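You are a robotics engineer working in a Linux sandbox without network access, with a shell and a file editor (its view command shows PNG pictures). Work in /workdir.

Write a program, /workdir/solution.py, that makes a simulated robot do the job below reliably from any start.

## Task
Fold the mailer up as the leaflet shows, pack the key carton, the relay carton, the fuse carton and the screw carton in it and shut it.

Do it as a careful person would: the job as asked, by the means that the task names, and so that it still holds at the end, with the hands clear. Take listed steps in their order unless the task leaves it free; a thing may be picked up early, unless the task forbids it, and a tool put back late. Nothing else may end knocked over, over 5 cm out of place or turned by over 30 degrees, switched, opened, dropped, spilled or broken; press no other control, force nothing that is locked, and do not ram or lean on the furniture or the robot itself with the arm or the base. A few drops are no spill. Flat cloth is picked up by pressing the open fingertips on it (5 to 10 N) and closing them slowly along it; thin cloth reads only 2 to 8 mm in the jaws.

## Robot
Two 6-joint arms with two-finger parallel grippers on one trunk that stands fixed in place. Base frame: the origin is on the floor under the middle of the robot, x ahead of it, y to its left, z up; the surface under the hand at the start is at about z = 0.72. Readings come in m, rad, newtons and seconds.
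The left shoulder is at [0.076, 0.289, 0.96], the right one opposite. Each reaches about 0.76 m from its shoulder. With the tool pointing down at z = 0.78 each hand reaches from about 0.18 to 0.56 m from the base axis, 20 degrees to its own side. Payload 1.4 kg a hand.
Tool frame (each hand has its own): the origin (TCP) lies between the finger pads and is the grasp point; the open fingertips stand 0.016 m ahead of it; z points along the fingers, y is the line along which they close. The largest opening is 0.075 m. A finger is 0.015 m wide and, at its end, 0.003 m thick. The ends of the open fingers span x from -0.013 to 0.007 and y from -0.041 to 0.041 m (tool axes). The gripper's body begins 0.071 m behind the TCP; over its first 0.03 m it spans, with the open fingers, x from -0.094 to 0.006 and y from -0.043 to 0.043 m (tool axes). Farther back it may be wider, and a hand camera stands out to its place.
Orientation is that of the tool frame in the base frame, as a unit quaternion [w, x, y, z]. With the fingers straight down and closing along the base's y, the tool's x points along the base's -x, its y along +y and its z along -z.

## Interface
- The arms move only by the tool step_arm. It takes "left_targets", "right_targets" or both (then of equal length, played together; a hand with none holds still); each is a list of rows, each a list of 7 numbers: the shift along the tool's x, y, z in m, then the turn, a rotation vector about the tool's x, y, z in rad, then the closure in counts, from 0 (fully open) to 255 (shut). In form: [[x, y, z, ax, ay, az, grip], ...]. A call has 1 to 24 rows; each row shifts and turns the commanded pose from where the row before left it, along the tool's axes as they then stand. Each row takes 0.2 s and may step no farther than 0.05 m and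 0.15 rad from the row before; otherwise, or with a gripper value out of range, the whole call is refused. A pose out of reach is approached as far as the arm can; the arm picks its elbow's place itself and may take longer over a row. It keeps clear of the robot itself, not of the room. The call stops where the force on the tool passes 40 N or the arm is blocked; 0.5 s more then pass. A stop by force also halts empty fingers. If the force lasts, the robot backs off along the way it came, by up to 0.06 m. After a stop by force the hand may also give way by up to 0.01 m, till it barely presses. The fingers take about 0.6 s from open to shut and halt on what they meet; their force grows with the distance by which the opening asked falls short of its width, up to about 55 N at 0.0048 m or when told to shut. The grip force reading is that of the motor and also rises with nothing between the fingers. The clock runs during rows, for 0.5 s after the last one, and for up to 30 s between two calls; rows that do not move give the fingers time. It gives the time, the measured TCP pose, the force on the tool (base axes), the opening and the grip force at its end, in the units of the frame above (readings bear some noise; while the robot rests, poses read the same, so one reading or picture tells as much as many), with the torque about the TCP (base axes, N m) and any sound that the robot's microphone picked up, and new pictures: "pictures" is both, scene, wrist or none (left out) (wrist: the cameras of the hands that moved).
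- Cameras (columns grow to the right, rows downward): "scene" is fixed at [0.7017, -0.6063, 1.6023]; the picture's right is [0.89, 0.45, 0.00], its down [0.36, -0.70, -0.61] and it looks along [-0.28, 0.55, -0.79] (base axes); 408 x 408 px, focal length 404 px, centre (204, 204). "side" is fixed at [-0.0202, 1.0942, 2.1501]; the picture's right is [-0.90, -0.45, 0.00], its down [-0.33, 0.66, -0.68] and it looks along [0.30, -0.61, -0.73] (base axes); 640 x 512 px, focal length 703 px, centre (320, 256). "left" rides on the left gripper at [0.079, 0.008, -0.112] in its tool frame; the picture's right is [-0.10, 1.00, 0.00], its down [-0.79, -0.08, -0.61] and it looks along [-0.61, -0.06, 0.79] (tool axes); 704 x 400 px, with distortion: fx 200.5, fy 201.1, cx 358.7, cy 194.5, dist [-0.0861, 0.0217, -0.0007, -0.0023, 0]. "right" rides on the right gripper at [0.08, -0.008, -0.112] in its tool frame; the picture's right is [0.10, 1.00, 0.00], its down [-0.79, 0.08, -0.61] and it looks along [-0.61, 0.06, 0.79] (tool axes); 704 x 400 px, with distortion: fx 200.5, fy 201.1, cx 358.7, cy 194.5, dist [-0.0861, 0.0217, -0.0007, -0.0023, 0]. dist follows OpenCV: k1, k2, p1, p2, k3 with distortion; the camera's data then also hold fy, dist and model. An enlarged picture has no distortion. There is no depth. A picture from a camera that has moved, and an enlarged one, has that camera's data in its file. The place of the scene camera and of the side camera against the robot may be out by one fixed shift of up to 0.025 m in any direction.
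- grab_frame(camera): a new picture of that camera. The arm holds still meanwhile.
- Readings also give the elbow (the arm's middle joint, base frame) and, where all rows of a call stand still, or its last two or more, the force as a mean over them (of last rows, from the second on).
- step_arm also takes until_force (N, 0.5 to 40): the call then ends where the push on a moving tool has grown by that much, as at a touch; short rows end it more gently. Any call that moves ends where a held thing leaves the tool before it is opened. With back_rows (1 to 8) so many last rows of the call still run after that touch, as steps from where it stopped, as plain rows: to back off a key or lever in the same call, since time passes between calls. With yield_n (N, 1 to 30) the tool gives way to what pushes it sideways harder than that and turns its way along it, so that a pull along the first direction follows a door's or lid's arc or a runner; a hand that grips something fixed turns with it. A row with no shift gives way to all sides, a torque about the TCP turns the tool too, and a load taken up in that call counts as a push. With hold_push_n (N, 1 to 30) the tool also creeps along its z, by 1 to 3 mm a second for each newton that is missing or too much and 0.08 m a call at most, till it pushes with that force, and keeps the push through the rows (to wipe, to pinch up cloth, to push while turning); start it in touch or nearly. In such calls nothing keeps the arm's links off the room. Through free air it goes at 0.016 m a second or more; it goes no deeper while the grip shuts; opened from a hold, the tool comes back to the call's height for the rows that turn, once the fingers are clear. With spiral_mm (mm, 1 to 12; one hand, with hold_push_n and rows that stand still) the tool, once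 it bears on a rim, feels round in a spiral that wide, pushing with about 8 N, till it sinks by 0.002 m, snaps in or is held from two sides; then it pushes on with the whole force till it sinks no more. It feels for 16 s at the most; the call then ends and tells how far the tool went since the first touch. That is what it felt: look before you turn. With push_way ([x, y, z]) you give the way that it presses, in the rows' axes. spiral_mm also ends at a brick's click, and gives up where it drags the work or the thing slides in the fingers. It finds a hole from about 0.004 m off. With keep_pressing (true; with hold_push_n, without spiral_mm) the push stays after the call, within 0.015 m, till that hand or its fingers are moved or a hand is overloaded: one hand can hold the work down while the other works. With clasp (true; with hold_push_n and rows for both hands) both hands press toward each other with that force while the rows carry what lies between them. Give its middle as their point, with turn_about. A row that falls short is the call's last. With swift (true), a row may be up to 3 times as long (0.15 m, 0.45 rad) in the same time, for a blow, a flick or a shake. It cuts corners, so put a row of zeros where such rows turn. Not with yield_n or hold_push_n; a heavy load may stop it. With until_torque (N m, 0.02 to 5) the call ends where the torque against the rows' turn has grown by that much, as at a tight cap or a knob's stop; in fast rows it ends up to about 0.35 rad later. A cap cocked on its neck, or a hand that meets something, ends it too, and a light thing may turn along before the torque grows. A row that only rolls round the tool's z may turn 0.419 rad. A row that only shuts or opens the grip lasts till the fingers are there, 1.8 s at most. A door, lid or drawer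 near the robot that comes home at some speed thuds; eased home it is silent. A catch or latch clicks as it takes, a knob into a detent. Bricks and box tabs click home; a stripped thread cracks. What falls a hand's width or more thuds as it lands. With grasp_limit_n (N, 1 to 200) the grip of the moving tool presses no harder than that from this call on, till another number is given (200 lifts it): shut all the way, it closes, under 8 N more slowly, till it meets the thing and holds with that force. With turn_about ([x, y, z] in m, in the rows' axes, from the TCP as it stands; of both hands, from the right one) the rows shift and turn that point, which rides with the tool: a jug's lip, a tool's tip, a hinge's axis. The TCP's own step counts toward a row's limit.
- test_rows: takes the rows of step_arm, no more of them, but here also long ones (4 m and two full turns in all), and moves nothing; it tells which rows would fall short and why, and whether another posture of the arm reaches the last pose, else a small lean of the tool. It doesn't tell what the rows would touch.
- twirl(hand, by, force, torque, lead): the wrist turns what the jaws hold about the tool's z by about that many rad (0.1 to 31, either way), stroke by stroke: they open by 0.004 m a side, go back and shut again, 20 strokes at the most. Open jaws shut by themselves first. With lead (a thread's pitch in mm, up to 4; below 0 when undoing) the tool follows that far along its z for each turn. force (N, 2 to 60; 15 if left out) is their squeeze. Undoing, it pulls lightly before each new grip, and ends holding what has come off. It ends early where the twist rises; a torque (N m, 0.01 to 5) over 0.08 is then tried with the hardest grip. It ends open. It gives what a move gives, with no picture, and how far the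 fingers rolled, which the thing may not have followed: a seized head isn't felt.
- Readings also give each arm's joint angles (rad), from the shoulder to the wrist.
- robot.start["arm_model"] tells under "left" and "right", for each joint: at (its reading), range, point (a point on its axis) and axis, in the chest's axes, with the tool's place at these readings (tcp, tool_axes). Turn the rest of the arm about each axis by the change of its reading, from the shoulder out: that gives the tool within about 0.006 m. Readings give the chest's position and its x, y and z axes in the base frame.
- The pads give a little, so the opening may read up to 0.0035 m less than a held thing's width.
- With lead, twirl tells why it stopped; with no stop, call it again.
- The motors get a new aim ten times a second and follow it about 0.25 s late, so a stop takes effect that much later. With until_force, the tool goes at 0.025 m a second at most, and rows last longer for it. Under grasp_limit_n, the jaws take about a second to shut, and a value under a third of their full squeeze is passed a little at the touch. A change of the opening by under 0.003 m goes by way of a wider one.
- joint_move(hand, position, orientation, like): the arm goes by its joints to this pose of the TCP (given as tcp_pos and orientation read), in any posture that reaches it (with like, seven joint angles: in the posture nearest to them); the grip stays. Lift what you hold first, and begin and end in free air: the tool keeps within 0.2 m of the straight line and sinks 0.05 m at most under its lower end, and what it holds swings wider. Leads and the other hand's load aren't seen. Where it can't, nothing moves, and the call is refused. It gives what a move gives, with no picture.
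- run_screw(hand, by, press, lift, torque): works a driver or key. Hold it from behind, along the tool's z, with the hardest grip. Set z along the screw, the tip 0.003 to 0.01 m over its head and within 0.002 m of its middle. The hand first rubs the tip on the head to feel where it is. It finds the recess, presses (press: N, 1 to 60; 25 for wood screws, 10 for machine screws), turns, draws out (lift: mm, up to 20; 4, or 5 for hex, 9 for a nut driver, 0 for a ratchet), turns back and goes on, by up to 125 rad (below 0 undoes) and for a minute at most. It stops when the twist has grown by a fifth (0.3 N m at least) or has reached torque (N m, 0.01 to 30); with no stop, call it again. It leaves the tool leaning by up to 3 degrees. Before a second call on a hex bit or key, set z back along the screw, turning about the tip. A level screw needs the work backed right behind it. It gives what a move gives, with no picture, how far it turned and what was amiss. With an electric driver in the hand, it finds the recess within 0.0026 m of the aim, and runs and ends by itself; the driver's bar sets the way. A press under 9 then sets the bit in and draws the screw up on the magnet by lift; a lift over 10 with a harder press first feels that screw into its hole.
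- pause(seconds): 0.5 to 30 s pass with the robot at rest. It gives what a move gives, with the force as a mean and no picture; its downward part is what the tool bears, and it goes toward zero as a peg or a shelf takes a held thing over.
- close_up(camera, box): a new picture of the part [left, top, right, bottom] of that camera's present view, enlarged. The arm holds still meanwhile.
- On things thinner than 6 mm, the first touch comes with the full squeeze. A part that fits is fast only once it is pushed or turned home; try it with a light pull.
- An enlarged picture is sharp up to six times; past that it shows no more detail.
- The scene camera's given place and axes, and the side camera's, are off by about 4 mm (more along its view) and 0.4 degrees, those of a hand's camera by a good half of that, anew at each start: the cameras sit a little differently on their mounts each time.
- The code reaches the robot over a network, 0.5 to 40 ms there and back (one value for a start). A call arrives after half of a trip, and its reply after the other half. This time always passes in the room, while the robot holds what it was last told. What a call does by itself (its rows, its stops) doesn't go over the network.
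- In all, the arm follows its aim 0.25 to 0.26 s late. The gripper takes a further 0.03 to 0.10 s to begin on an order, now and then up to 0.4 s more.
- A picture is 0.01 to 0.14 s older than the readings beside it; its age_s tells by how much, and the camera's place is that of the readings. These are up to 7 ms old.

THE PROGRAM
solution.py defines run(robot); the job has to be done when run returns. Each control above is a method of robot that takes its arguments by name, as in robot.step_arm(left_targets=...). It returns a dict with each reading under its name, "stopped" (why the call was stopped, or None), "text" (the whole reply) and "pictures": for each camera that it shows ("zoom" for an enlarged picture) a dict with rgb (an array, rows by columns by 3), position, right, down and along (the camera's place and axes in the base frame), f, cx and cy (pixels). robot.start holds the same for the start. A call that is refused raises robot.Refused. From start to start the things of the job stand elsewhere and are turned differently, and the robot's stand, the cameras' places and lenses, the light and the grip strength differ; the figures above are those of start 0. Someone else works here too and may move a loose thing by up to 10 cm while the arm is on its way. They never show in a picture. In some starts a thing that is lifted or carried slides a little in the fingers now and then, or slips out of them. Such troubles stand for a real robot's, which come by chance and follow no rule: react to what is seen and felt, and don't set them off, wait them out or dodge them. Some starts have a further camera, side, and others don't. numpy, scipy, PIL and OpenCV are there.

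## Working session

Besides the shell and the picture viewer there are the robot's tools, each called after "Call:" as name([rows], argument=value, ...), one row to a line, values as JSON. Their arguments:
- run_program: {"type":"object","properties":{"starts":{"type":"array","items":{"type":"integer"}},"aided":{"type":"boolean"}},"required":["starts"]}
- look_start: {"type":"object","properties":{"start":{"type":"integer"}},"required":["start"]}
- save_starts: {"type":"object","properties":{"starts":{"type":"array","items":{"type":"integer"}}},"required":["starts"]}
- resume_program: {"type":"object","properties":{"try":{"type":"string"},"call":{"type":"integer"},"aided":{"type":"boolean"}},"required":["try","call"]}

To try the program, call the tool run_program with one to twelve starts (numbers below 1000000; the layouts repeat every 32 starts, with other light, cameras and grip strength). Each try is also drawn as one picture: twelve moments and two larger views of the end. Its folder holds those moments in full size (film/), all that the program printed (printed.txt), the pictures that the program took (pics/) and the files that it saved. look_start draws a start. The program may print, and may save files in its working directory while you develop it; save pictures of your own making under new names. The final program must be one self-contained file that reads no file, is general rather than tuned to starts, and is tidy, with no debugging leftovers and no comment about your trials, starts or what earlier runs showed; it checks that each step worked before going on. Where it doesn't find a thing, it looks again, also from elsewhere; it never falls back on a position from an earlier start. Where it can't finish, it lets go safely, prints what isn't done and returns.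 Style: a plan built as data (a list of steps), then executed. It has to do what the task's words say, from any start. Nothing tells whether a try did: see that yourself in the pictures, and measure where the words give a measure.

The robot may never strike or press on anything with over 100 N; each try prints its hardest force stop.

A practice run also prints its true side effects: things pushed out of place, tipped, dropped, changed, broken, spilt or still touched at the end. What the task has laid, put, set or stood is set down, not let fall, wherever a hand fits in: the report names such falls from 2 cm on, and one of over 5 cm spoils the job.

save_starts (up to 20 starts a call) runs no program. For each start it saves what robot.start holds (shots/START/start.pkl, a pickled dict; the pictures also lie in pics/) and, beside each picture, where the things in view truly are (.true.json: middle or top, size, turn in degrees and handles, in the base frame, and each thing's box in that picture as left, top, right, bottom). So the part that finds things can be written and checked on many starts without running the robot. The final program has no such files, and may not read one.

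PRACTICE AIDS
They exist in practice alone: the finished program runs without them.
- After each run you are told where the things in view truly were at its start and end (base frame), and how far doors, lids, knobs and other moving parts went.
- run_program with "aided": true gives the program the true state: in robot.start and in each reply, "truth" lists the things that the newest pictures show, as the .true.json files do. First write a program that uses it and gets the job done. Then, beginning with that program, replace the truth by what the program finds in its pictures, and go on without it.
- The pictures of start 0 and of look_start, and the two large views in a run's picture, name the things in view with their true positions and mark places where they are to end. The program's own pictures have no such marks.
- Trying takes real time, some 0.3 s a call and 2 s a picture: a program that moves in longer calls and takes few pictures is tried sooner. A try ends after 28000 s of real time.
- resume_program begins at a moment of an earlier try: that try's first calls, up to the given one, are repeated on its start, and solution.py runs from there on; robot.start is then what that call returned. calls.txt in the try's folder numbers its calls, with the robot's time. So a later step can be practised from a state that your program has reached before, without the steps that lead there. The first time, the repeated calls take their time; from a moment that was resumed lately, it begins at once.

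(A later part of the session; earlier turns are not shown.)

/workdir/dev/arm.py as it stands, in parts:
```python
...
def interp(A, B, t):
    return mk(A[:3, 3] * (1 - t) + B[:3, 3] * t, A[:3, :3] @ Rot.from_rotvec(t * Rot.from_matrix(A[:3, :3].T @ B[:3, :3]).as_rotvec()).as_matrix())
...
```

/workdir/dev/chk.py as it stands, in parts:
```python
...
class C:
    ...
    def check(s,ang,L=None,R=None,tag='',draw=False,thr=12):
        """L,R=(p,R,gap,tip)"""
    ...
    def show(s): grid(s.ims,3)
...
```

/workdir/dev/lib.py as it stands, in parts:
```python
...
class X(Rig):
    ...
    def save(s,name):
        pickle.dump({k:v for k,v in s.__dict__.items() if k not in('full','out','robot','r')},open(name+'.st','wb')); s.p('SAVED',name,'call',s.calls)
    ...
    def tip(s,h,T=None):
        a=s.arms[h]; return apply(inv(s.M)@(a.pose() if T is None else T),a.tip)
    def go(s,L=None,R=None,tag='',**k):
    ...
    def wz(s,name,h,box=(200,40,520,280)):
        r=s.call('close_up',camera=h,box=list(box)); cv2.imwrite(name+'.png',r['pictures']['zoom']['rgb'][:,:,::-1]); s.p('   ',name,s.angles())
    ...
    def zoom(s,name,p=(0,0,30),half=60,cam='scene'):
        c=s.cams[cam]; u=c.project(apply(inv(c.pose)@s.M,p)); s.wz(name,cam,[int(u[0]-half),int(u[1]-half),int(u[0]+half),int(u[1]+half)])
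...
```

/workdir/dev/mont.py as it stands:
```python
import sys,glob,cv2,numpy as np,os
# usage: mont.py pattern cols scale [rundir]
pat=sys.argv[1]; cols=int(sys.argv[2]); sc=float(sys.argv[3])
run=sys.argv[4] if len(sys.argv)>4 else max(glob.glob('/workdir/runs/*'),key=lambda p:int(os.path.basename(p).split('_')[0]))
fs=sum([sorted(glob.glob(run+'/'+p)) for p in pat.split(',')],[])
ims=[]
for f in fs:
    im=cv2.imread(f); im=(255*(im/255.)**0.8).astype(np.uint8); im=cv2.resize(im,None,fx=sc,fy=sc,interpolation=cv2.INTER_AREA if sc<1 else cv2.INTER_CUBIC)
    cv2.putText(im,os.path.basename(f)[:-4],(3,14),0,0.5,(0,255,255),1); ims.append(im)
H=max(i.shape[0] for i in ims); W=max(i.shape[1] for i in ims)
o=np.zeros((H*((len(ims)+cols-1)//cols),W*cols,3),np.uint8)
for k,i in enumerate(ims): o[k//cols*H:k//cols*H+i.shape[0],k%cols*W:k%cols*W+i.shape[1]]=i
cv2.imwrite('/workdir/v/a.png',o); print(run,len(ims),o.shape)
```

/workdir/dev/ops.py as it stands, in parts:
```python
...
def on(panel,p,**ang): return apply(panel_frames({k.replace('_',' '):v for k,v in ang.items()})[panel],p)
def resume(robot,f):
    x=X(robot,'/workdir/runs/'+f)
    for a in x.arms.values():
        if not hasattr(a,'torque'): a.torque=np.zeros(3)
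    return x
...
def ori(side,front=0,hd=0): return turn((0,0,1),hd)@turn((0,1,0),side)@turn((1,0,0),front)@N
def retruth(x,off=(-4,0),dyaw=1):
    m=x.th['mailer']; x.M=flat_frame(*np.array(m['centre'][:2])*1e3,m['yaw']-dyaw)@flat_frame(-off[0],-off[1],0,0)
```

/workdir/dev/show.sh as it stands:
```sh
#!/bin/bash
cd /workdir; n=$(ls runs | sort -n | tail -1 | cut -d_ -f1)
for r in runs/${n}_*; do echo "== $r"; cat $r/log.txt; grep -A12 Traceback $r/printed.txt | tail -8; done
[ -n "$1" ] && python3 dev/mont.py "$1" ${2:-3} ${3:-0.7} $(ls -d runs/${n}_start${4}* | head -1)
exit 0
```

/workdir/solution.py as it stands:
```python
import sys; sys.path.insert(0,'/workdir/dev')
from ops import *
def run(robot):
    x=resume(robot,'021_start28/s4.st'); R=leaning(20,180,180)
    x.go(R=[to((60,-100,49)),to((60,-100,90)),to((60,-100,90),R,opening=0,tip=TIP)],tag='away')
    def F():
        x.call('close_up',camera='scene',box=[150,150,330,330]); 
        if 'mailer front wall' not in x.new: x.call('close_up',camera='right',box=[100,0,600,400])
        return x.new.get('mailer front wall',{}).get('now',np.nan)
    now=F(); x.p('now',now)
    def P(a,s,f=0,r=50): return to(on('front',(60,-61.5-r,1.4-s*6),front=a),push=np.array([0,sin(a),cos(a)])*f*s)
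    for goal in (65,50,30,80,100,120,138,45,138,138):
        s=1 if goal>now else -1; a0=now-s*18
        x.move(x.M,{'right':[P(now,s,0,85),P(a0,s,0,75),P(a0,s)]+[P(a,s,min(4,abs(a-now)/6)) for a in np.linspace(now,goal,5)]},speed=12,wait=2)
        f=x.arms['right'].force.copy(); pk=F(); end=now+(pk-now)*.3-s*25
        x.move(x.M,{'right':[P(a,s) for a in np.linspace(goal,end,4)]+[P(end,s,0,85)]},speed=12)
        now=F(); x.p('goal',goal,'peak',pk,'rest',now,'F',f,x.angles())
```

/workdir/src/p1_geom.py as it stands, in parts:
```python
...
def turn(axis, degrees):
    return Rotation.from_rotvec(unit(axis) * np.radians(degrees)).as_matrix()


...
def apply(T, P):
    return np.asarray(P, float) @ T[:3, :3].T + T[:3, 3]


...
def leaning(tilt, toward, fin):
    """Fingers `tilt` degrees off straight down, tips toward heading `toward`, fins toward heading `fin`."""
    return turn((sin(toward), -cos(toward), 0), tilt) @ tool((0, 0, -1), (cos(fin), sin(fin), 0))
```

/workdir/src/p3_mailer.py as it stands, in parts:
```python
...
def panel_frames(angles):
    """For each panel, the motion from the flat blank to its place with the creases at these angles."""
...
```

View /workdir/v/a.png

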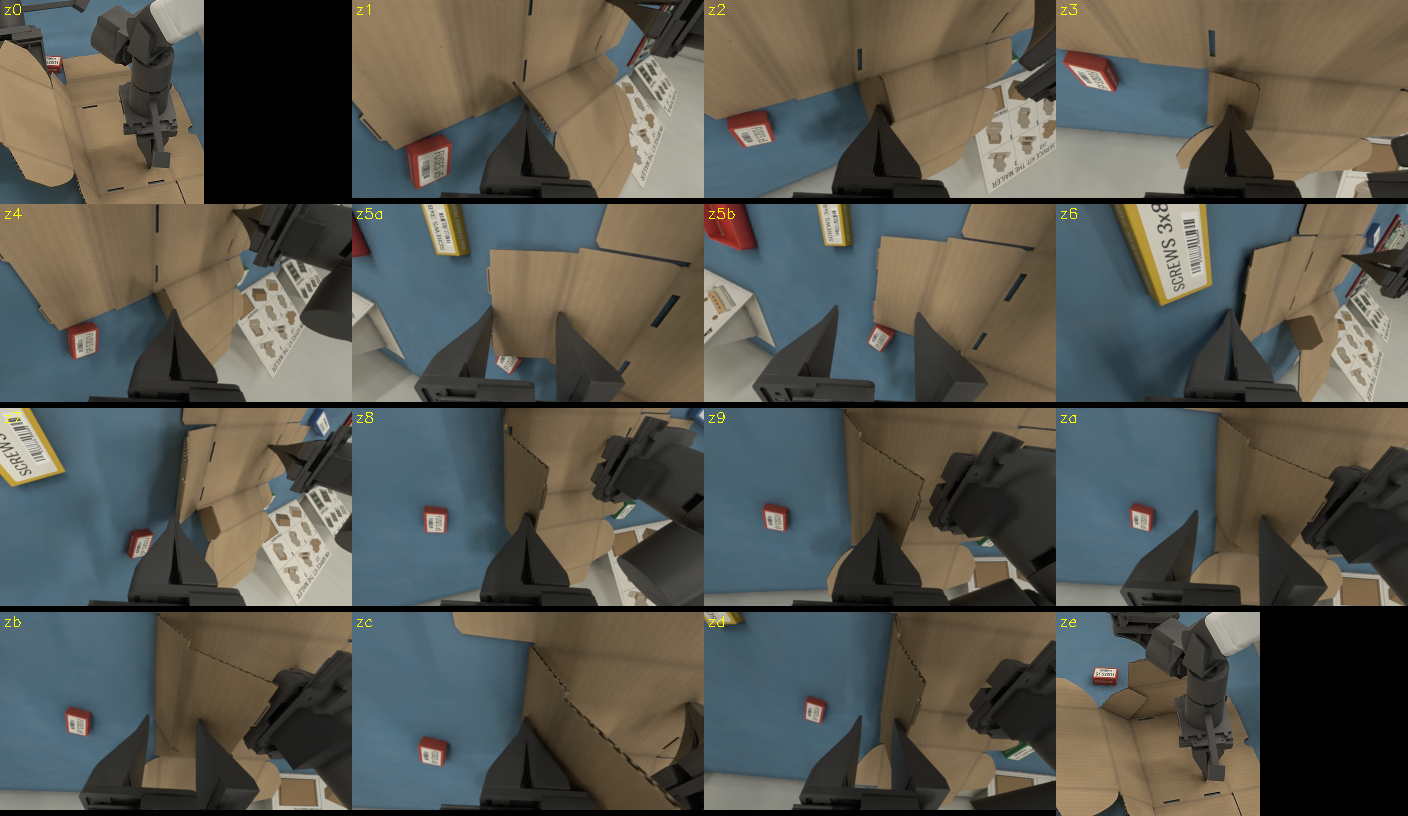

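```bash
cd /workdir; for r in 018 019 020 023; do cat runs/${r}_start28/solution.py; cat runs/${r}_start28/log.txt; done; cat runs/021_start28/log.txt runs/024_start28/log.txt
```

```text
import sys; sys.path.insert(0,'/workdir/dev')
from lib import *
def run(robot):
    x=X(robot); x.calib(); x.save('s0')
    if x.start==28: p,out,fin=(40,-50.5),-90,180
    else: p,out,fin=(160,0),0,90
    R=lambda t: leaning(t,out+180,fin)
    sy=np.sign(R(0)[:2,1]@[cos(out),sin(out)]); t=(1,-39*sy,16)
    x.go(to((-150,0,150)),to((*p,40),R(3),opening=75,tip=t),tag='pre')
    x.go(R=[to((*p,8),speed=10),to((*p,2),push=(0,0,-2),speed=3)],tag='low')
    x.go(R=to((*p,2),push=(0,0,-20)),speed=4,tag='press',wait=2)
    x.wz('z00','right')
    x.go(R=to((*p,2),push=(0,0,-20),opening=0),tag='pinch',wait=1,grasp_limit_n=11)
    x.wz('z01','right')
    x.save('s1')
    t=(1,-36.5*sy,16)
    for k,a in enumerate((0,-3,-8,-20,-35)):
        x.go(R=to((*p,2),R(a),push=(0,0,-20),tip=t),spin=.008 if k<2 else .04,tag=f'roll{a}'); x.wz(f'z1{k}','right'); x.p(x.r['text'].count('x') and '', x.arms['right'].gap)
        if x.arms['right'].gap<50: break
    x.save('s2')
    x.go(R=to((*p,3),push=(0,0,-10),opening=75),tag='open',wait=3)
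    x.go(R=to((*p,50)),tag='up'); x.wz('z20','right')
cal 0.65 [0,-3] -0.8 off[21,-1,-17,-32,22,-80] g[-7,-9,-7,-7,4,3] off[-9,-5,-14,5,16,65] g[-10,-2,3,-2,12,2]
SAVED s0 call 12
pre t=17.1 L[-149,-1,149] e[1,-1,-1] F[0,0,-1] R[40,-52,40] e[0,-1,0] F[1,0,1] 
low t=19.0 R[42,-55,3] e[2,-5,1] F[0,0,7] 
press t=20.9 R[42,-60,0] e[2,-9,-2] F[0,3,25] 
    z00  M[-3,0,1],1,0
pinch t=26.6 R[42,-59,0] e[2,-9,-2] F[-1,1,25] gap70.1 
    z01  M[-3,-1,2],1,0
SAVED s1 call 18
roll0 t=28.8 R[41,-57,1] e[1,-6,-1] F[-3,-3,23] gap66.8 
    z10 F=2 M[-3,-1,1],1,0
 66.8
roll-3 t=30.9 R[41,-56,1] e[1,-6,-1] F[-1,-2,21] gap66.8 
    z11 F=6 M[-3,-1,1],1,0
 66.8
roll-8 t=32.2 R[42,-56,0] e[2,-6,-2] F[-1,-2,22] gap66.3 
    z12 F=12 M[-3,-1,1],1,0
 66.3
roll-20 t=34.2 R[42,-54,0] e[2,-4,-2] F[0,-2,21] gap65.7 
    z13 F=25 M[-3,-1,1],1,0
 65.69999999999999
roll-35 t=36.4 R[40,-45,-9] e[0,5,-11] F[0,0,15] gap37.4 
    z14 F=9 M[-3,0,2],1,0
 37.400000000000006
SAVED s2 call 28
open t=38.1 R[41,-60,3] e[1,-9,0] F[-1,0,9] 
up t=39.4 R[37,-51,50] e[-3,0,0] F[0,1,0] 
    z20 F=9 M[-3,0,2],1,0
import sys; sys.path.insert(0,'/workdir/dev')
from lib import *
def run(robot):
    x=X(robot,'/workdir/runs/018_start28/s2.st')
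    for a in x.arms.values(): a.torque=np.zeros(3)
    p=(40,-50)
    x.go(R=to((*p,3),push=(0,0,-5),opening=75),tag='open',wait=3,grasp_limit_n=200)
    x.go(R=to((*p,50)),tag='up')
    x.go(to((-65,25,40),leaning(32,15,90),opening=0),to((60,-134,30),leaning(10,90,180),tip=(1,37.5,16)),tag='pre')
    x.go([to((-65,25,8),speed=10),to((-65,25,2),push=(0,0,-2),speed=3),to((-65,25,2),push=(0,0,-16))],[to((60,-132,3),speed=8)],tag='hold')
    x.wz('z00','right')
    def arc(a,r=63,below=8,f=0): return to((60,-61.5-r*cos(a),r*sin(a)-below),push=(0,f*cos(a),-f*sin(a)))
    x.go(R=[arc(10,f=4),arc(20,f=4),arc(35,f=2,below=10),arc(50,below=14)],speed=5,tag='arc'); x.wz('z01','right')
    def face(a,r=48): return to((60,-61.5-r*cos(a)-1.4*sin(a),1.4+r*sin(a)-1.4*cos(a)))
    for k,a in enumerate((70,90,120,150,170)):
        x.go(R=[face(b) for b in range(max(a-60,50),a+1,10)],speed=8,tag=f'to{a}'); x.wz(f'z1{k}a','right')
        x.go(R=[face(b) for b in range(a,max(a-81,0),-20)],speed=15,tag='back'); x.wz(f'z1{k}b','right')
    x.call('pause',seconds=30); x.wz('z2','right')
    x.save('s3')
open t=38.3 R[42,-61,4] e[2,-11,1] F[0,-2,5] 
up t=39.4 R[37,-51,51] e[-3,-1,1] F[0,1,-1] 
pre t=41.5 L[-65,24,39] e[0,-1,-1] F[-2,-1,0] R[60,-134,32] e[0,0,2] F[0,1,-1] 
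hold t=44.3 L[-63,29,7] e[2,4,5] F[-3,0,22] R[62,-135,2] e[2,-3,-1] F[0,0,1] 
    z00 F=9 M[-3,0,1],1,0
arc t=47.2 R[56,-104,35] e[-4,-2,1] F[0,0,0] 
    z01 F=10 M[-3,0,1],1,0
to70 t=49.1 R[59,-80,45] e[-1,-1,-1] F[0,-1,0] 
    z10a F=10 M[-3,0,1],1,0
back t=51.3 R[61,-110,9] e[1,-1,0] F[0,-1,3] 
    z10b F=6 M[-3,0,1],1,0
to90 t=54.6 R[61,-65,48] e[1,-2,-1] F[0,-1,0] 
    z11a F=7 M[-3,0,1],1,0
back t=57.2 R[61,-111,9] e[1,-2,1] F[0,1,2] 
    z11b F=6 M[-3,0,1],1,0
to120 t=61.5 R[59,-41,44] e[-1,-2,0] F[0,-1,0] 
    z12a F=7 M[-3,0,1],1,0
back t=64.1 R[61,-101,31] e[1,-2,0] F[0,0,1] 
    z12b F=7 M[-3,0,1],1,0
to150 t=68.4 R[60,-23,26] e[0,-2,0] F[1,-1,1] 
    z13a F=7 M[-3,0,1],1,0
back t=71.0 R[60,-80,46] e[0,-1,0] F[-1,1,-1] 
    z13b F=7 M[-3,0,1],1,0
to170 t=75.1 R[60,-16,11] e[0,-2,0] F[0,-1,1] 
    z14a F=7 M[-3,0,1],1,0
back t=77.7 R[61,-64,50] e[1,-1,1] F[0,2,0] 
    z14b F=7 M[-3,0,1],1,0
    z2 F=8 M[-3,0,1],1,0
SAVED s3 call 57
import sys; sys.path.insert(0,'/workdir/dev')
from lib import *
def run(robot):
    x=X(robot,'/workdir/runs/018_start28/s2.st')
    for a in x.arms.values(): a.torque=np.zeros(3)
    p=(40,-50); R=lambda t: leaning(t,90,180); D=(0,0,-20)
    x.go(R=to((*p,3),push=(0,0,-5),opening=75),tag='open',wait=3,grasp_limit_n=200)
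    x.go(R=to((*p,20),R(1),tip=(1,-39,16)),tag='up')
    x.go(R=[to((*p,8),speed=10),to((*p,2),push=(0,0,-2),speed=3),to((*p,2),push=D)],tag='low')
    x.go(R=to((*p,2),push=D,opening=0),tag='pinch',wait=1,grasp_limit_n=11)
    x.wz('z00','right')
    for k,a in enumerate((-15,-36)):
        x.go(R=to((*p,2),R(a),push=D,tip=(1,-34,16)),spin=.05,tag=f'roll{a}'); x.wz(f'z0{k+1}','right')
    x.go(R=to((*p,3),push=(0,0,-5),opening=75,tip=(1,-39,16)),tag='open',wait=3,grasp_limit_n=200)
    x.go(R=to((*p,50),R(-10)),tag='up')
    x.go(to((-65,25,40),leaning(32,15,90),opening=0),to((60,-134,40),leaning(12,90,180),tip=(1,37.5,16)),tag='pre')
    x.go([to((-65,25,8),speed=10),to((-65,25,2),push=(0,0,-2),speed=3),to((-65,25,2),push=(0,0,-20))],[to((60,-130,4),speed=8)],tag='hold')
    x.wz('z03','right'); x.save('s3')
    def arc(a,r=63,below=8,f=0): return to((60,-61.5-r*cos(a),r*sin(a)-below),push=(0,f*cos(a),-f*sin(a)))
    x.go(R=[arc(20,f=7,below=16)],speed=5,tag='arc'); x.wz('z04','right')
    x.go(R=[arc(35,f=5,below=18),arc(50,below=18,f=2)],speed=5,tag='arc'); x.wz('z05','right')
    def face(a,r=48): return to((60,-61.5-r*cos(a)-1.4*sin(a),1.4+r*sin(a)-1.4*cos(a)))
    for k,a in enumerate((70,90,120,150,170)):
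        x.go(R=[face(b) for b in range(max(a-60,50),a+1,10)],speed=8,tag=f'to{a}'); x.wz(f'z1{k}a','right')
        x.go(R=[face(b,48 if b>40 else 58) for b in range(a,max(a-81,10),-20)],speed=15,tag='back'); x.wz(f'z1{k}b','right')
    x.call('pause',seconds=30); x.wz('z2','right')
    x.save('s4')
open t=38.3 R[42,-61,5] e[2,-11,2] F[-1,-1,6] 
up t=40.0 R[41,-51,20] e[1,-1,0] F[-1,1,-2] 
low t=42.5 R[40,-54,2] e[0,-4,0] F[-1,-1,24] 
pinch t=48.2 R[40,-51,2] e[0,-1,0] F[-1,-1,24] gap68.9 
    z00 F=9 row=1 M[-3,-1,2],1,0
roll-15 t=50.2 R[41,-54,2] e[1,-4,0] F[0,-2,21] gap67.7 
    z01 F=29 row=1 M[-3,-1,1],1,0
roll-36 t=52.5 R[42,-55,0] e[2,-5,-2] F[-1,-3,20] gap59.1 
    z02 F=43 M[-4,2,1],1,0
open t=54.5 R[42,-60,3] e[2,-10,0] F[0,1,3] 
up t=56.0 R[40,-50,51] e[0,0,1] F[-1,1,0] 
pre t=57.7 L[-65,24,39] e[0,-1,-1] F[-1,-2,2] R[61,-135,42] e[1,-1,2] F[-1,1,-1] 
hold t=60.6 L[-68,24,2] e[-3,-1,0] F[-2,-1,25] R[61,-133,3] e[1,-3,-1] F[0,0,1] 
    z03 F=15 M[-4,3,1],1,0
SAVED s3 call 42
arc t=61.8 R[58,-117,4] e[-2,4,-2] F[1,-7,2] 
    z04 F=14 M[-4,3,1],1,0
arc t=63.9 R[58,-109,28] e[-2,-7,-3] F[0,-2,-3] 
    z05 F=34 M[-4,3,1],1,0
to70 t=65.8 R[63,-103,41] e[3,-24,-5] F[0,-4,-1] 
    z10a F=41 M[-3,4,1],2,0
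back t=67.6 R[61,-113,31] e[1,-1,2] F[-1,1,0] 
    z10b F=18 M[-3,4,1],2,0
to90 t=70.5 R[61,-64,49] e[1,-2,-1] F[0,-1,-1] 
    z11a F=18 M[-3,4,1],2,0
back t=72.6 R[61,-113,30] e[1,0,1] F[-1,0,-1] 
    z11b F=18 M[-3,4,1],2,0
to120 t=76.6 R[59,-39,43] e[-1,-1,-1] F[1,-2,1] 
    z12a F=18 M[-3,4,1],2,0
back t=79.1 R[60,-108,38] e[0,-1,0] F[0,1,0] 
    z12b F=18 M[-3,4,1],2,0
to150 t=83.6 R[61,-22,26] e[1,-2,-1] F[1,-1,0] 
    z13a F=18 M[-3,4,1],2,0
back t=86.1 R[61,-81,46] e[1,-2,0] F[0,2,0] 
    z13b F=18 M[-3,4,1],2,0
to170 t=90.3 R[60,-16,10] e[0,-2,-1] F[0,-1,1] 
    z14a F=18 M[-3,4,1],2,0
back t=92.8 R[60,-64,50] e[0,-1,0] F[0,1,0] 
    z14b F=18 M[-3,4,1],2,0
    z2 F=18 M[-3,4,1],2,0
SAVED s4 call 68
import sys; sys.path.insert(0,'/workdir/dev')
from ops import *
def run(robot):
    x=resume(robot,'018_start28/s0.st')
    x.go(to((-150,0,150)),to((150,100,120),leaning(25,90,90)),tag='pre')
    pinch_lift(x,'right',(82,197),0,leaning(25,90,90),tx=6,end=-28,pic='z0')
    x.go(R=to((150,190,70),turn((0,1,0),45)@leaning(22,90,90),tip=(6,0,16),opening=0),tag='turn')
    hold(x,'left',(-60,-30),leaning(10,0,0))
    x.save('s1')
    x.go(R=[to((160,190,30)),to((160,190,0),push=(0,0,-2),speed=6)],tag='down',wait=2); x.wz('z1','right')
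    x.go(R=[to((135,190,0),push=(-2,0,-2),speed=6)],tag='in',wait=2); x.wz('z2','right')
    Rr=lambda t: turn((0,1,0),45)@leaning(t,90,90)
    def b(th,X,r,t,f=2,off=3): return to(on('back',(X,61.5+r,-off),back=th),Rr(t),push=(-1,-f*sin(th),f*cos(th)))
    x.go(R=[b(5,130,130,22),b(15,122,130,22),b(30,112,130,20)],speed=10,tag='30'); x.zoom('z3',(0,60,60),80)
    x.go(R=[b(45,100,130,15),b(60,90,125,10)],speed=12,tag='60'); x.zoom('z4',(0,60,60),80)
    x.go(R=[b(75,80,110,0),b(90,70,85,0,3)],speed=12,tag='90'); x.zoom('z5',(0,60,60),80)
    x.save('s2')
    x.go(R=[b(95,65,52,0,4),b(110,65,50,0,6)],speed=10,tag='110'); x.zoom('z6',(0,60,60),80)
    x.go(R=[b(125,65,50,0,9),b(138,65,50,0,11)],speed=6,tag='138'); x.zoom('z7',(0,60,60),80)
    x.go(R=[b(110,65,50,0,0),b(85,65,55,0,0),to((110,110,70)),to((200,110,90))],speed=15,tag='back'); x.zoom('z8',(0,60,60),80)
    x.save('s3')
pre t=14.4 L[-149,0,150] e[1,0,0] F[0,0,-1] R[149,100,120] e[-1,0,0] F[0,0,-1] 
pre t=15.9 R[82,197,40] e[0,0,0] F[1,-2,0] 
low t=18.0 R[81,193,3] e[-1,-4,1] F[1,-1,5] 
press t=19.9 R[85,192,-1] e[3,-5,-3] F[0,-1,22] 
pinch t=25.6 R[84,192,-1] e[2,-5,-3] F[-1,0,23] gap73.1 
roll t=29.1 R[77,193,0] e[-5,-4,-2] F[0,-2,21] gap58.5 
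roll t=32.1 R[79,193,-2] e[-3,-4,-4] F[1,1,19] gap52.4 
    z0a rlw=30 M[-4,0,2],1,0
open t=33.8 R[88,193,3] e[6,-4,0] F[1,-2,10] 
up t=35.1 R[86,197,48] e[4,0,-2] F[0,0,-1] 
    z0b rlw=10 M[-4,-1,2],1,0
turn t=37.8 R[150,189,71] e[0,-1,1] F[0,-3,1] 
hold t=44.3 L[-60,-31,5] e[0,-1,3] F[0,-1,23] 
SAVED s1 call 26
down t=46.6 R[161,185,1] e[1,-5,1] F[0,-2,3] 
    z1 rlw=10 M[-4,-1,1],1,0
in t=48.5 R[136,187,0] e[1,-3,0] F[3,-1,2] 
    z2 rlw=10 M[-4,0,1],1,0
30 t=51.1 R[112,175,61] e[0,-1,-2] F[1,2,-1] 
    z3 B=8 lid=4 rlw=58 M[-4,0,1],1,0
60 t=53.0 R[83,117,110] e[-7,-11,2] F[1,3,-1] 
    z4 rlw=30 M[-4,0,1],1,0
90 t=55.1 R[64,46,88] e[-6,-20,2] F[0,2,0] 
    z5  M[-4,0,1],1,0
SAVED s2 call 36
110 t=57.1 R[62,6,43] e[-3,-43,-7] F[0,0,-1] 
    z6  M[-4,0,1],1,0
138 t=58.8 R[72,-29,19] e[7,-57,-20] F[0,2,0] 
    z7  M[-4,0,1],1,0
back t=63.0 R[199,110,91] e[-1,0,1] F[-3,-4,1] 
    z8 rlw=30 M[-4,0,1],1,0
SAVED s3 call 42
arc t=65.0 R[61,-90,45] e[1,-3,0] F[2,-5,-2] 
    z04 F=63 M[-3,0,1],1,0
to90 t=67.1 R[60,-59,52] e[0,0,1] F[1,-5,1] 
    z10a F=91 M[-3,0,1],1,0
back t=69.7 R[62,-116,19] e[2,-2,-1] F[1,0,0] 
    z10b F=44 M[-3,0,1],1,0
to120 t=73.8 R[57,-38,45] e[-3,-1,-1] F[0,-5,2] 
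    z11a F=118 M[-3,0,1],1,0
back t=76.2 R[61,-101,37] e[1,-1,1] F[-1,1,0] 
    z11b F=59 M[-3,0,1],1,0
to145 t=79.9 R[57,-24,35] e[-3,-2,4] F[0,-5,7] 
    z12a F=138 lfe=-6 rfe=-6 M[-3,0,1],1,0
back t=82.5 R[61,-77,49] e[1,-1,0] F[-1,0,0] 
    z12b F=74 lfe=-1 rfe=-1 M[-3,0,1],1,0
to170 t=85.8 R[59,-16,29] e[-1,-4,18] F[0,-4,18] 
    z13a F=147 lfe=-27 rfe=-27 M[-3,0,1],1,0
back t=88.3 R[62,-59,49] e[2,-5,-1] F[-1,0,-2] 
    z13b F=95 lfe=-12 rfe=-12 M[-3,0,1],1,0
    z2 F=93 lfe=-12 rfe=-12 M[-3,1,1],1,0
SAVED s4 call 62
down t=47.0 R[162,184,1] e[2,-6,1] F[2,-2,4] 
    z1 rlw=10 M[-4,-1,1],1,0
in t=49.5 R[112,194,1] e[12,4,1] F[4,2,3] 
    z2 B=1 rlw=22 M[-4,0,1],1,0
30 t=51.5 R[103,174,52] e[6,0,-10] F[2,4,-4] 
    z3 B=18 lid=7 rlw=34 M[-4,0,1],1,0
60 t=53.4 R[103,129,101] e[6,0,-10] F[2,2,-3] 
    z4 B=50 lid=7 rlw=32 M[-4,0,1],1,0
100 t=55.7 R[104,51,123] e[7,8,-5] F[0,5,-2] 
    z5 B=92 lid=2 rlw=26 tuck=-1 M[-4,-1,1],1,0
back t=58.0 R[99,163,81] e[2,1,0] F[0,-1,1] 
    z6 B=43 lid=1 rlw=17 tuck=-1 M[-4,-1,1],1,0
out t=59.5 R[192,161,81] e[2,-1,-1] F[0,0,0] 
    z7 B=38 rlw=15 M[-4,-1,1],1,0
SAVED s2 call 40
behind t=62.5 R[79,143,42] e[9,-25,-10] F[3,-2,0] !!room[-0.08  1.81 -0.17  1.68  0.62 -0.1 ] 
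    z8 B=30 lid=-1 rlw=46 M[-7,4,1],5,0
92 t=65.8 R[68,66,65] e[-2,1,11] F[1,3,3] 
    z9 B=96 lid=-1 rlw=20 M[-7,5,1],5,0
110 t=67.2 R[67,62,59] e[2,13,9] F[2,8,3] 
    za B=103 lid=-10 rlw=20 M[-7,5,1],5,0
138 t=68.9 R[69,35,41] e[4,7,2] F[2,8,7] 
    zb B=136 lbe=-3 lid=-55 rbe=-3 rlw=20 M[-7,5,1],5,0
back t=72.0 R[143,104,70] e[0,0,0] F[0,0,0] !!room[-0.24  1.36  0.71  1.51  0.67 -0.39]  | right hand out of reach, approached as far as the arm can: row 13 (row 13: joint 4 at its end (1 is at the shoulder); short by 0.015 m and 0.017 rad)
    zc B=60 lbe=-1 rbe=-1 rlw=21 M[-7,5,1],5,0
SAVED s3 call 50
```

```bash
cd /workdir; cat >> dev/ops.py <<'EOF'

FLIP=np.diag([-1.,1,1]); FY=np.diag([1.,-1,1])
def mir(w):
    w=dict(w)
    if w['p'] is not None: w['p']=FLIP@np.array(w['p'],float)
    if w['R'] is not None: w['R']=FLIP@w['R']@FY
    if w['tip'] is not None: w['tip']=FY@np.array(w['tip'],float)
    w['push']=FLIP@w['push']; return w
def A(x,s,W=None,O=None,tag='',**k):
    """W: working hand, O: other hand, both written for s=+1 (right works)"""
    f=lambda P: None if P is None else [w if s>0 else mir(w) for w in (P if isinstance(P,list) else [P])]
    return x.go(*((f(O),f(W)) if s>0 else (f(W),f(O))),tag=tag,**k)
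HN={1:'right',-1:'left'}
def holdpath(p,R,f=20,z=90,tip=TIP): return [to((*p,z),R,opening=0,tip=tip),to((*p,15),speed=20),to((*p,2),push=(0,0,-2),speed=4),to((*p,2),push=(0,0,-2)),to((*p,2),push=(0,0,-f))]
def unhold(x,s,z=90):
    p=x.tip(HN[-s],x.arms[HN[-s]].aim)*(s,1,1); return [to(p),to((p[0],p[1],z),speed=25)]
def ang(x,n): 
    n={'front':'front wall','back':'back wall','tuck':'tuck flap'}.get(n,n)
    return x.th['mailer '+n]['now']
def pinch(x,s,p,out,R0,tx=1,end=-25,near=36.5):
    R=lambda t: turn((-sin(out),cos(out),0),t)@R0
    sy=np.sign(R0[:2,1]@[cos(out),sin(out)]); D=(0,0,-20)
    A(x,s,[to((*p,40),R(3),opening=75,tip=(tx,-39*sy,16)),to((*p,8),speed=10),to((*p,2),push=(0,0,-2),speed=3),to((*p,2),push=(0,0,-2)),to((*p,2),push=D)],tag='press',wait=2)
    A(x,s,to((*p,2),push=D,opening=0),tag='pinch',wait=1,grasp_limit_n=11)
    t=(tx,-near*sy,16)
    A(x,s,to((*p,2),R(-3),push=D,tip=t),spin=.008,tag='roll')
    A(x,s,to((*p,2),R(end),push=D,tip=t),spin=.04,tag='roll')
    A(x,s,to((*p,3),push=(0,0,-10),opening=75),tag='open',wait=3,grasp_limit_n=200)
    A(x,s,to((*p,50)),tag='up')
def Rw(rho,lean=55,hd=-20): return turn((1,0,0),rho)@turn((0,0,1),hd)@turn((0,1,0),lean)@N
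EOF
cat > dev/t9.py <<'EOF'
from chk import *
from ops import *
c=C(373,-120,-91)
t=(1,-39,16)
for th,rho,lean,hd,gap,r in((40,22,59,-12,75,128),(100,55,65,0,75,128),(120,55,65,0,60,128),(140,55,65,0,30,128),(140,30,55,0,20,128),(140,10,50,0,0,128)):
    c.check({'front':80,'back':th,'right wing':25},L=((-200,0,2),ori(-30),0,TIP),R=(on('back',(97,61.5+r,-2),back=th),Rw(rho,lean,hd),gap,(1,-gap/2-1.5,16)),tag=f'{th} {rho}',draw=th>110)
for e in (-25,0,45,90,130,155):
    T=panel_frames({'front':80,'right front ear':e})['right front ear']
    c.check({'front':80,'back':70,'right front ear':e},L=((-60,-25,2),leaning(25,0,0),0,TIP),R=(apply(T,(138,-61.5-38,-8)),leaning(0,0,np.clip(e,30,155)),0,TIP),tag=f'ear{e}',draw=e==155)
c.show()
EOF
cd dev; python3 t9.py
```

```text
40 22 | L room 1.04 | R room 0.47 f:rw=-1 | hands=266
100 55 | L room 1.04 | R room 0.25 f:rw=1 | hands=275
120 55 | L room 1.04 | R room 0.23 f:tuck=3 f:rw=2 | hands=280
140 55 | L room 1.04 | R room 0.22 f:lid=-1 f:rw=-1 | hands=289
140 30 | L room 1.04 | R room 0.50 f:lid=3 plat=23 | hands=286
140 10 | L room 1.04 | R room 0.65 | hands=296
ear-25 | L room 1.23 b:F=6 b:lfe=8 | R room 0.59 f:rfe=-1 | hands=72
ear0 | L room 1.23 b:F=6 b:lfe=8 | R room 0.66 f:rfe=-1 | hands=67
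ear45 | L room 1.23 b:F=6 b:lfe=8 | R room 0.83 f:rfe=-1 | hands=73
ear90 | L room 1.23 b:F=6 b:lfe=8 | R room 0.95 f:rfe=0 | hands=71
ear130 | L room 1.23 b:F=6 b:lfe=8 | R room 0.94 f:rfe=2 | hands=2
ear155 | L room 1.23 b:F=6 b:lfe=8 | R room 0.97 f:rfe=3 | hands=1
```

View /workdir/v/a.png

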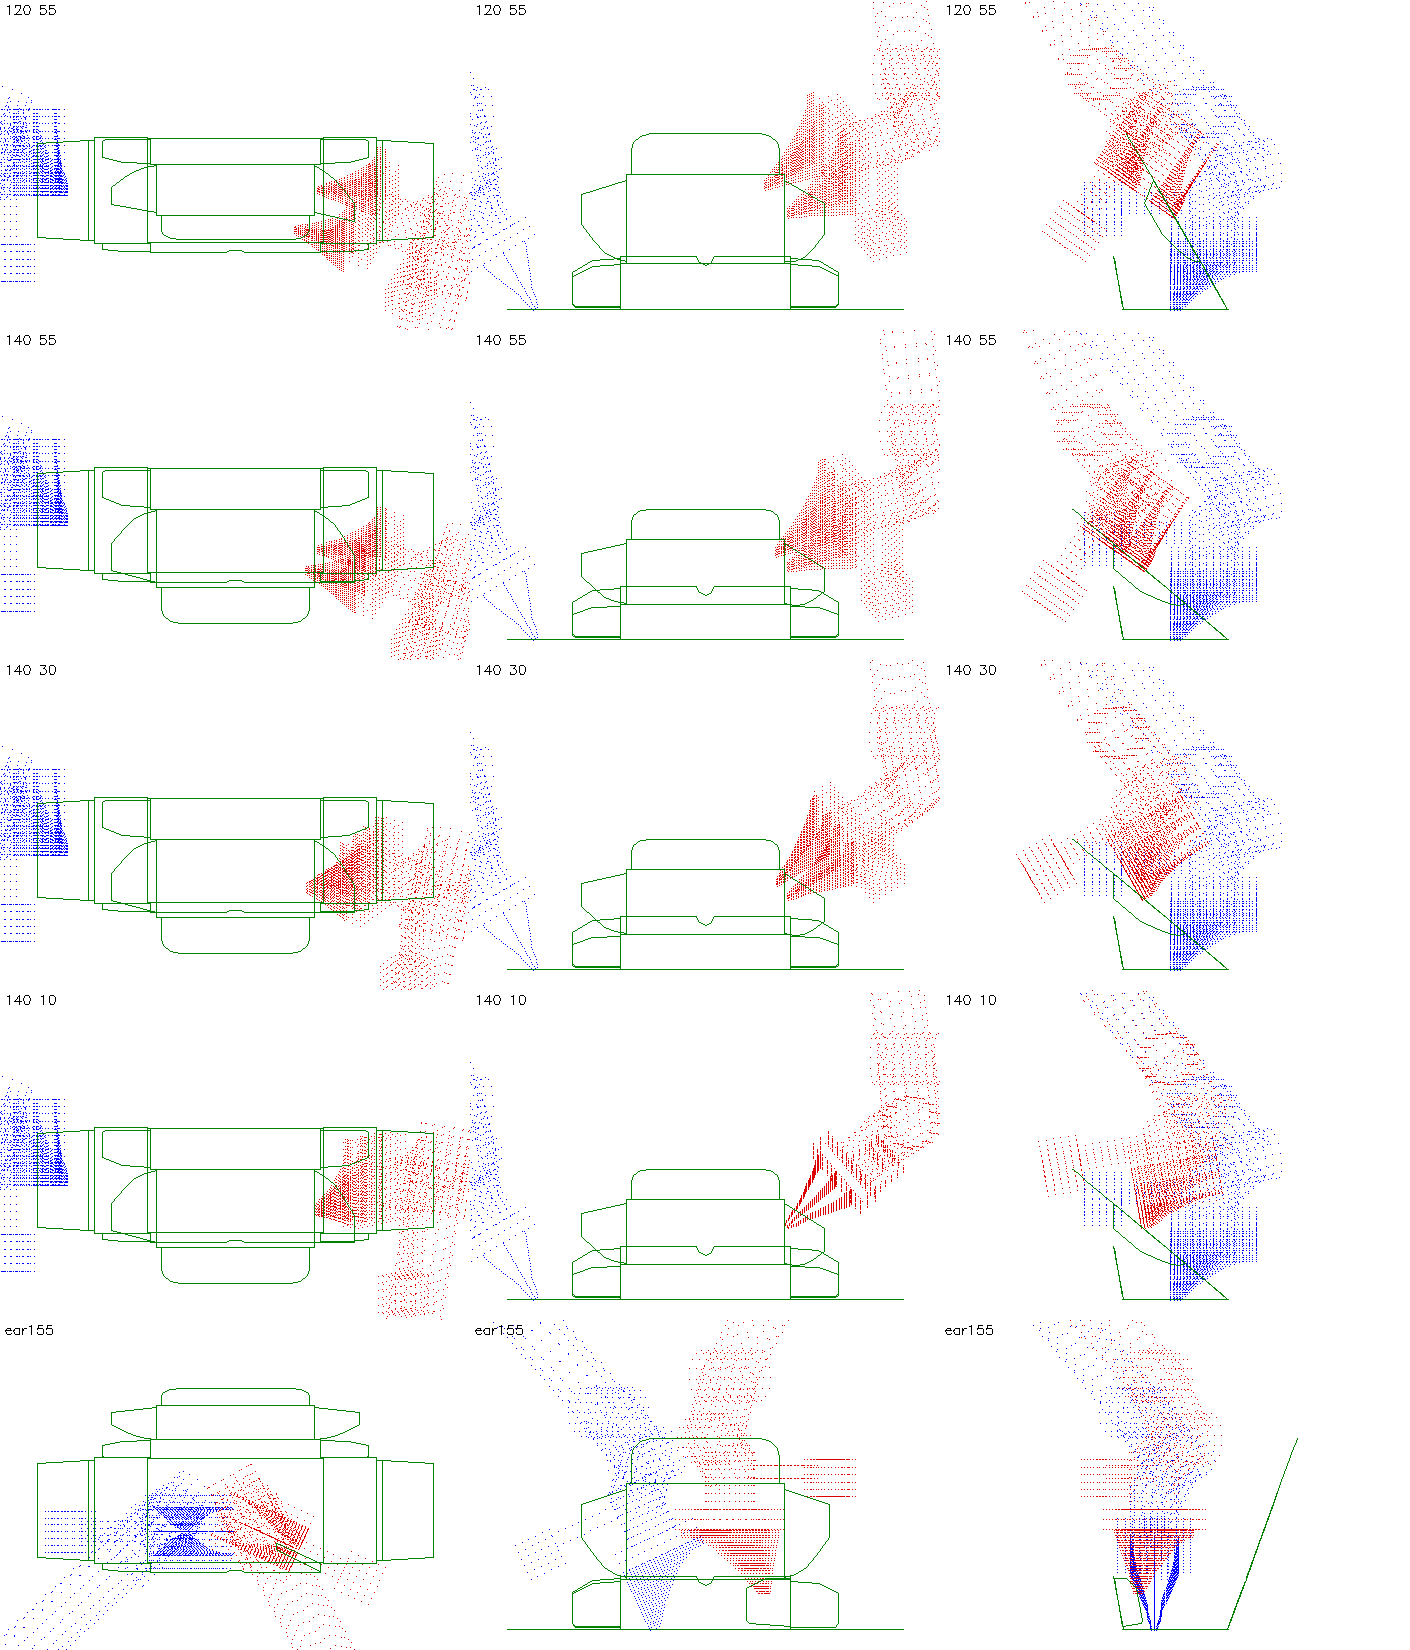

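```bash
cd /workdir; cat > solution.py <<'EOF'
import sys; sys.path.insert(0,'/workdir/dev')
from ops import *
def run(robot):
    x=resume(robot,'021_start28/s4.st'); retruth(x); s=1
    x.go(R=[to((60,-100,49)),to((60,-100,110)),to((150,-20,140),N)],tag='away')
    A(x,s,O=unhold(x,s)+[to((-110,0,130),ori(-15))],tag='off')
    A(x,s,to((150,100,120),leaning(25,90,90)))
    pinch(x,s,(82,197),0,leaning(25,90,90),tx=6,end=-28)
    t=(1,-39,16)
    A(x,s,to((165,190,50),Rw(0),tip=t,opening=75),holdpath((-60,-25),leaning(10,0,0)),tag='hold',wait=2)
    A(x,s,[to((165,190,30)),to((160,190,0),push=(0,0,-2),speed=6)],tag='down',wait=2)
    A(x,s,[to((100,190,0),push=(-2,0,-2),speed=8)],tag='in',wait=2)
    def b(th,f=1.5,X=97): return to(on('back',(X,190,-2),back=th),Rw(th*.55,55+th/10,-20+th/5),push=(0,-f*sin(th),f*cos(th)))
    A(x,s,[b(a) for a in(10,20,30,45,60,75,90)],speed=12,tag='90'); x.zoom('z0',(0,60,60),80)
    A(x,s,[b(a,0) for a in(75,60,45,30)],speed=25,tag='back'); x.zoom('z1',(0,60,60),80)
    A(x,s,O=unhold(x,s,110)+[to((-190,0,110),ori(-25))]+holdpath((-190,0),ori(-25)),tag='rehold',wait=2)
    x.save('s0')
    def c(th,f=2):
        gap=np.interp(th,(90,125),(75,10))
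        return to(on('back',(np.interp(th,(40,90),(97,84)),190,-2),back=th),Rw(np.interp(th,(0,80,140),(0,44,10)),np.interp(th,(0,80,140),(55,63,50)),min(0,-20+th/5)),push=(0,-f*sin(th),f*cos(th)),opening=gap,tip=(1,-gap/2-1.5,16))
    A(x,s,[c(a,a/60) for a in(45,60,75,90,105,120)],speed=12,tag='120'); x.zoom('z2',(0,60,60),80)
    A(x,s,[c(a,2.5) for a in(130,140)],speed=12,tag='140'); x.zoom('z3',(0,60,60),80)
    A(x,s,[c(148,3.5)],speed=12,tag='148'); x.zoom('z4',(0,60,60),80)
    A(x,s,[c(a,0) for a in(130,115,100,85,70,58)],speed=25,tag='back'); x.zoom('z5',(0,60,60),80)
    A(x,s,to(on('back',(200,190,-2),back=58)),tag='out'); x.zoom('z6',(0,60,60),80); x.wz('z7','left')
    x.save('s1')
EOF
```

```text
(no output)
```

Call:
resume_program(try="021_start28", call=62, aided=true)

```text
start 28: the program ran to its end; ended at 186 s after 30 calls; force stops 1, the hardest at 40 N; side effects: kit box left inner is still touched; picture: runs/027_start28/film.png
truly, at the start (base frame, m): mailer middle [0.373, -0.12, 0.721], turned -91.0 degrees; key carton middle [0.305, 0.154, 0.728], turned -101.0 degrees; mailer inside top [0.377, -0.12, 0.723], turned -91.0 degrees; relay carton middle [0.5, 0.094, 0.73], turned -6.0 degrees; fuse carton middle [0.466, -0.332, 0.728], turned -17.0 degrees; screw carton middle [0.334, -0.416, 0.728], turned -169.0 degrees; mailer left front ear middle [0.283, 0.009, 0.721], turned to -0.0 degrees (shut 90.0, open 0.0); mailer left outer wall middle [0.375, 0.015, 0.721], turned to 0.0 degrees (shut 90.0, open 0.0); mailer left wall top middle [0.376, 0.05, 0.721], turned to 0.0 degrees (shut 90.0, open 0.0); mailer right front ear middle [0.28, -0.246, 0.721], turned to -0.0 degrees (shut 90.0, open 0.0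); mailer front wall middle [0.28, -0.119, 0.721], turned to 0.0 degrees (shut 90.0, open 0.0); mailer right outer wall middle [0.371, -0.255, 0.721], turned to 0.0 degrees (shut 90.0, open 0.0); mailer left inner wall middle [0.376, 0.084, 0.721], turned to 0.0 degrees (shut 90.0, open 0.0); mailer right wall top middle [0.371, -0.29, 0.721], turned to 0.0 degrees (shut 90.0, open 0.0); mailer right inner wall middle [0.37, -0.324, 0.721], turned to 0.0 degrees (shut 90.0, open 0.0); mailer right back ear middle [0.463, -0.249, 0.721], turned to 0.0 degrees (shut 90.0, open 0.0)
truly, at the end (base frame, m): mailer middle [0.378, -0.118, 0.722], turned -90.0 degrees; key carton middle [0.305, 0.154, 0.728], turned -101.0 degrees; mailer inside top [0.382, -0.118, 0.723], turned -90.0 degrees; relay carton middle [0.5, 0.094, 0.73], turned -6.0 degrees; fuse carton middle [0.479, -0.328, 0.728], turned -13.0 degrees; screw carton middle [0.334, -0.416, 0.728], turned -169.0 degrees; mailer left inner wall middle [0.379, 0.086, 0.721], turned to 0.2 degrees (shut 90.0, open 0.0); mailer left wall top middle [0.379, 0.052, 0.721], turned to 0.1 degrees (shut 90.0, open 0.0); mailer left outer wall middle [0.378, 0.017, 0.722], turned to -0.3 degrees (shut 90.0, open 0.0); mailer left front ear middle [0.306, 0.009, 0.75], turned to -12.5 degrees (shut 90.0, open 0.0); mailer left back ear middle [0.47, 0.009, 0.722], turned to 0.1 degrees (shut 90.0, open 0.0); mailer right back ear middle [0.469, -0.246, 0.722], turned to 0.1 degrees (shut 90.0, open 0.0); mailer right lid wing middle [0.562, -0.232, 0.732], turned to 26.7 degrees (shut 90.0, open 0.0); mailer right inner wall middle [0.377, -0.322, 0.722], turned to -0.0 degrees (shut 90.0, open 0.0); mailer right wall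 top middle [0.377, -0.288, 0.722], turned to -0.0 degrees (shut 90.0, open 0.0); mailer right outer wall middle [0.377, -0.253, 0.722], turned to 0.0 degrees (shut 90.0, open 0.0)
truly, parts that move: mailer left front ear turns from 90 (shut) to 0 (open) degrees: -0 at the start, -12.5 to -0 on the way, -12.5 at the end; mailer left outer wall turns from 90 (shut) to 0 (open) degrees: 0 at the start, -0.3 to 0.1 on the way, -0.3 at the end; mailer left wall top turns from 90 (shut) to 0 (open) degrees: 0 at the start, -0.1 to 0.1 on the way, 0.1 at the end; mailer right front ear turns from 90 (shut) to 0 (open) degrees: -0 at the start, -12.3 to -0 on the way, -12.2 at the end; mailer front wall turns from 90 (shut) to 0 (open) degrees: 0 at the start, 0 to 92.8 on the way, 79.7 at the end; mailer right outer wall turns from 90 (shut) to 0 (open) degrees: 0 at the start, 0 to 0 on the way, 0 at the end; mailer left inner wall turns from 90 (shut) to 0 (open) degrees: 0 at the start, 0 to 0.2 on the way, 0.2 at the end; mailer right wall top turns from 90 (shut) to 0 (open) degrees: 0 at the start, -0.1 to 0 on the way, -0 at the end
```

```bash
cd /workdir; dev/show.sh 'z*.png' 4 0.8
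```

```text
== runs/027_start28
away t=123.0 R[150,-20,139] e[0,0,-1] F[-1,-2,0] 
off t=126.2 L[-110,1,129] e[0,1,-1] F[0,-1,0] 
 t=127.7 R[150,99,118] e[0,-1,-2] F[0,-1,0] 
press t=132.0 R[85,192,-1] e[3,-5,-3] F[1,-1,22] 
pinch t=137.7 R[84,192,-1] e[2,-5,-3] F[-1,0,22] gap70.4 
roll t=141.2 R[78,194,0] e[-4,-3,-2] F[-1,-1,21] gap54.3 
roll t=144.8 R[77,193,-6] e[-5,-4,-8] F[-3,1,18] gap38.9 
open t=146.5 R[92,193,3] e[10,-4,0] F[1,0,9] 
up t=147.8 R[87,196,50] e[5,-1,0] F[-1,1,0] 
hold t=154.6 L[-60,-26,4] e[0,-1,2] F[-1,0,24] R[166,190,50] e[1,0,0] F[-1,-2,0] 
down t=156.9 R[163,184,1] e[3,-6,1] F[2,-1,4] 
in t=158.4 R[150,188,2] e[0,0,0] F[0,-1,-1] STOP row 5 (right hand): the force on the tool passed its limit at 40 N (the reading | stops so far: 1, the hardest at 40 N
90 t=163.3 R[95,57,126] e[-2,-8,-4] F[0,0,-1]  | stops so far: 1, the hardest at 40 N
    z0 B=-1 F=80 lfe=-12 rfe=-12 M[-5,1,2],2,0
back t=165.6 R[100,175,63] e[3,1,0] F[-1,-2,1]  | stops so far: 1, the hardest at 40 N
    z1 B=-1 F=80 lfe=-12 rlw=27 M[-5,1,2],2,0
rehold t=174.7 L[-195,6,3] e[-5,6,1] F[0,1,2]  | stops so far: 1, the hardest at 40 N
SAVED s0 call 81
120 t=179.0 R[84,-12,108] e[0,-12,-7] F[0,0,0]  | stops so far: 1, the hardest at 40 N
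    z2 F=80 lfe=-12 rfe=-12 M[-5,1,2],2,0
140 t=180.6 R[86,-48,80] e[2,-13,-7] F[0,0,0]  | stops so far: 1, the hardest at 40 N
    z3 F=80 lfe=-12 rfe=-12 M[-5,1,2],2,0
148 t=181.7 R[88,-60,63] e[4,-15,-10] F[0,0,0]  | stops so far: 1, the hardest at 40 N
    z4 F=80 lfe=-12 rfe=-12 M[-5,1,2],2,0
back t=184.8 R[94,133,107] e[1,0,-1] F[-1,-1,1]  | stops so far: 1, the hardest at 40 N
    z5 lfe=-12 rlw=27 M[-5,1,2],2,0
out t=186.3 R[203,131,108] e[3,-1,-1] F[-1,-1,1]  | stops so far: 1, the hardest at 40 N
    z6 lfe=-12 rlw=27 M[-5,1,2],2,0
    z7 lfe=-12 rlw=27 M[-5,1,2],2,0
SAVED s1 call 92
runs/027_start28 8 (652, 2252, 3)
```

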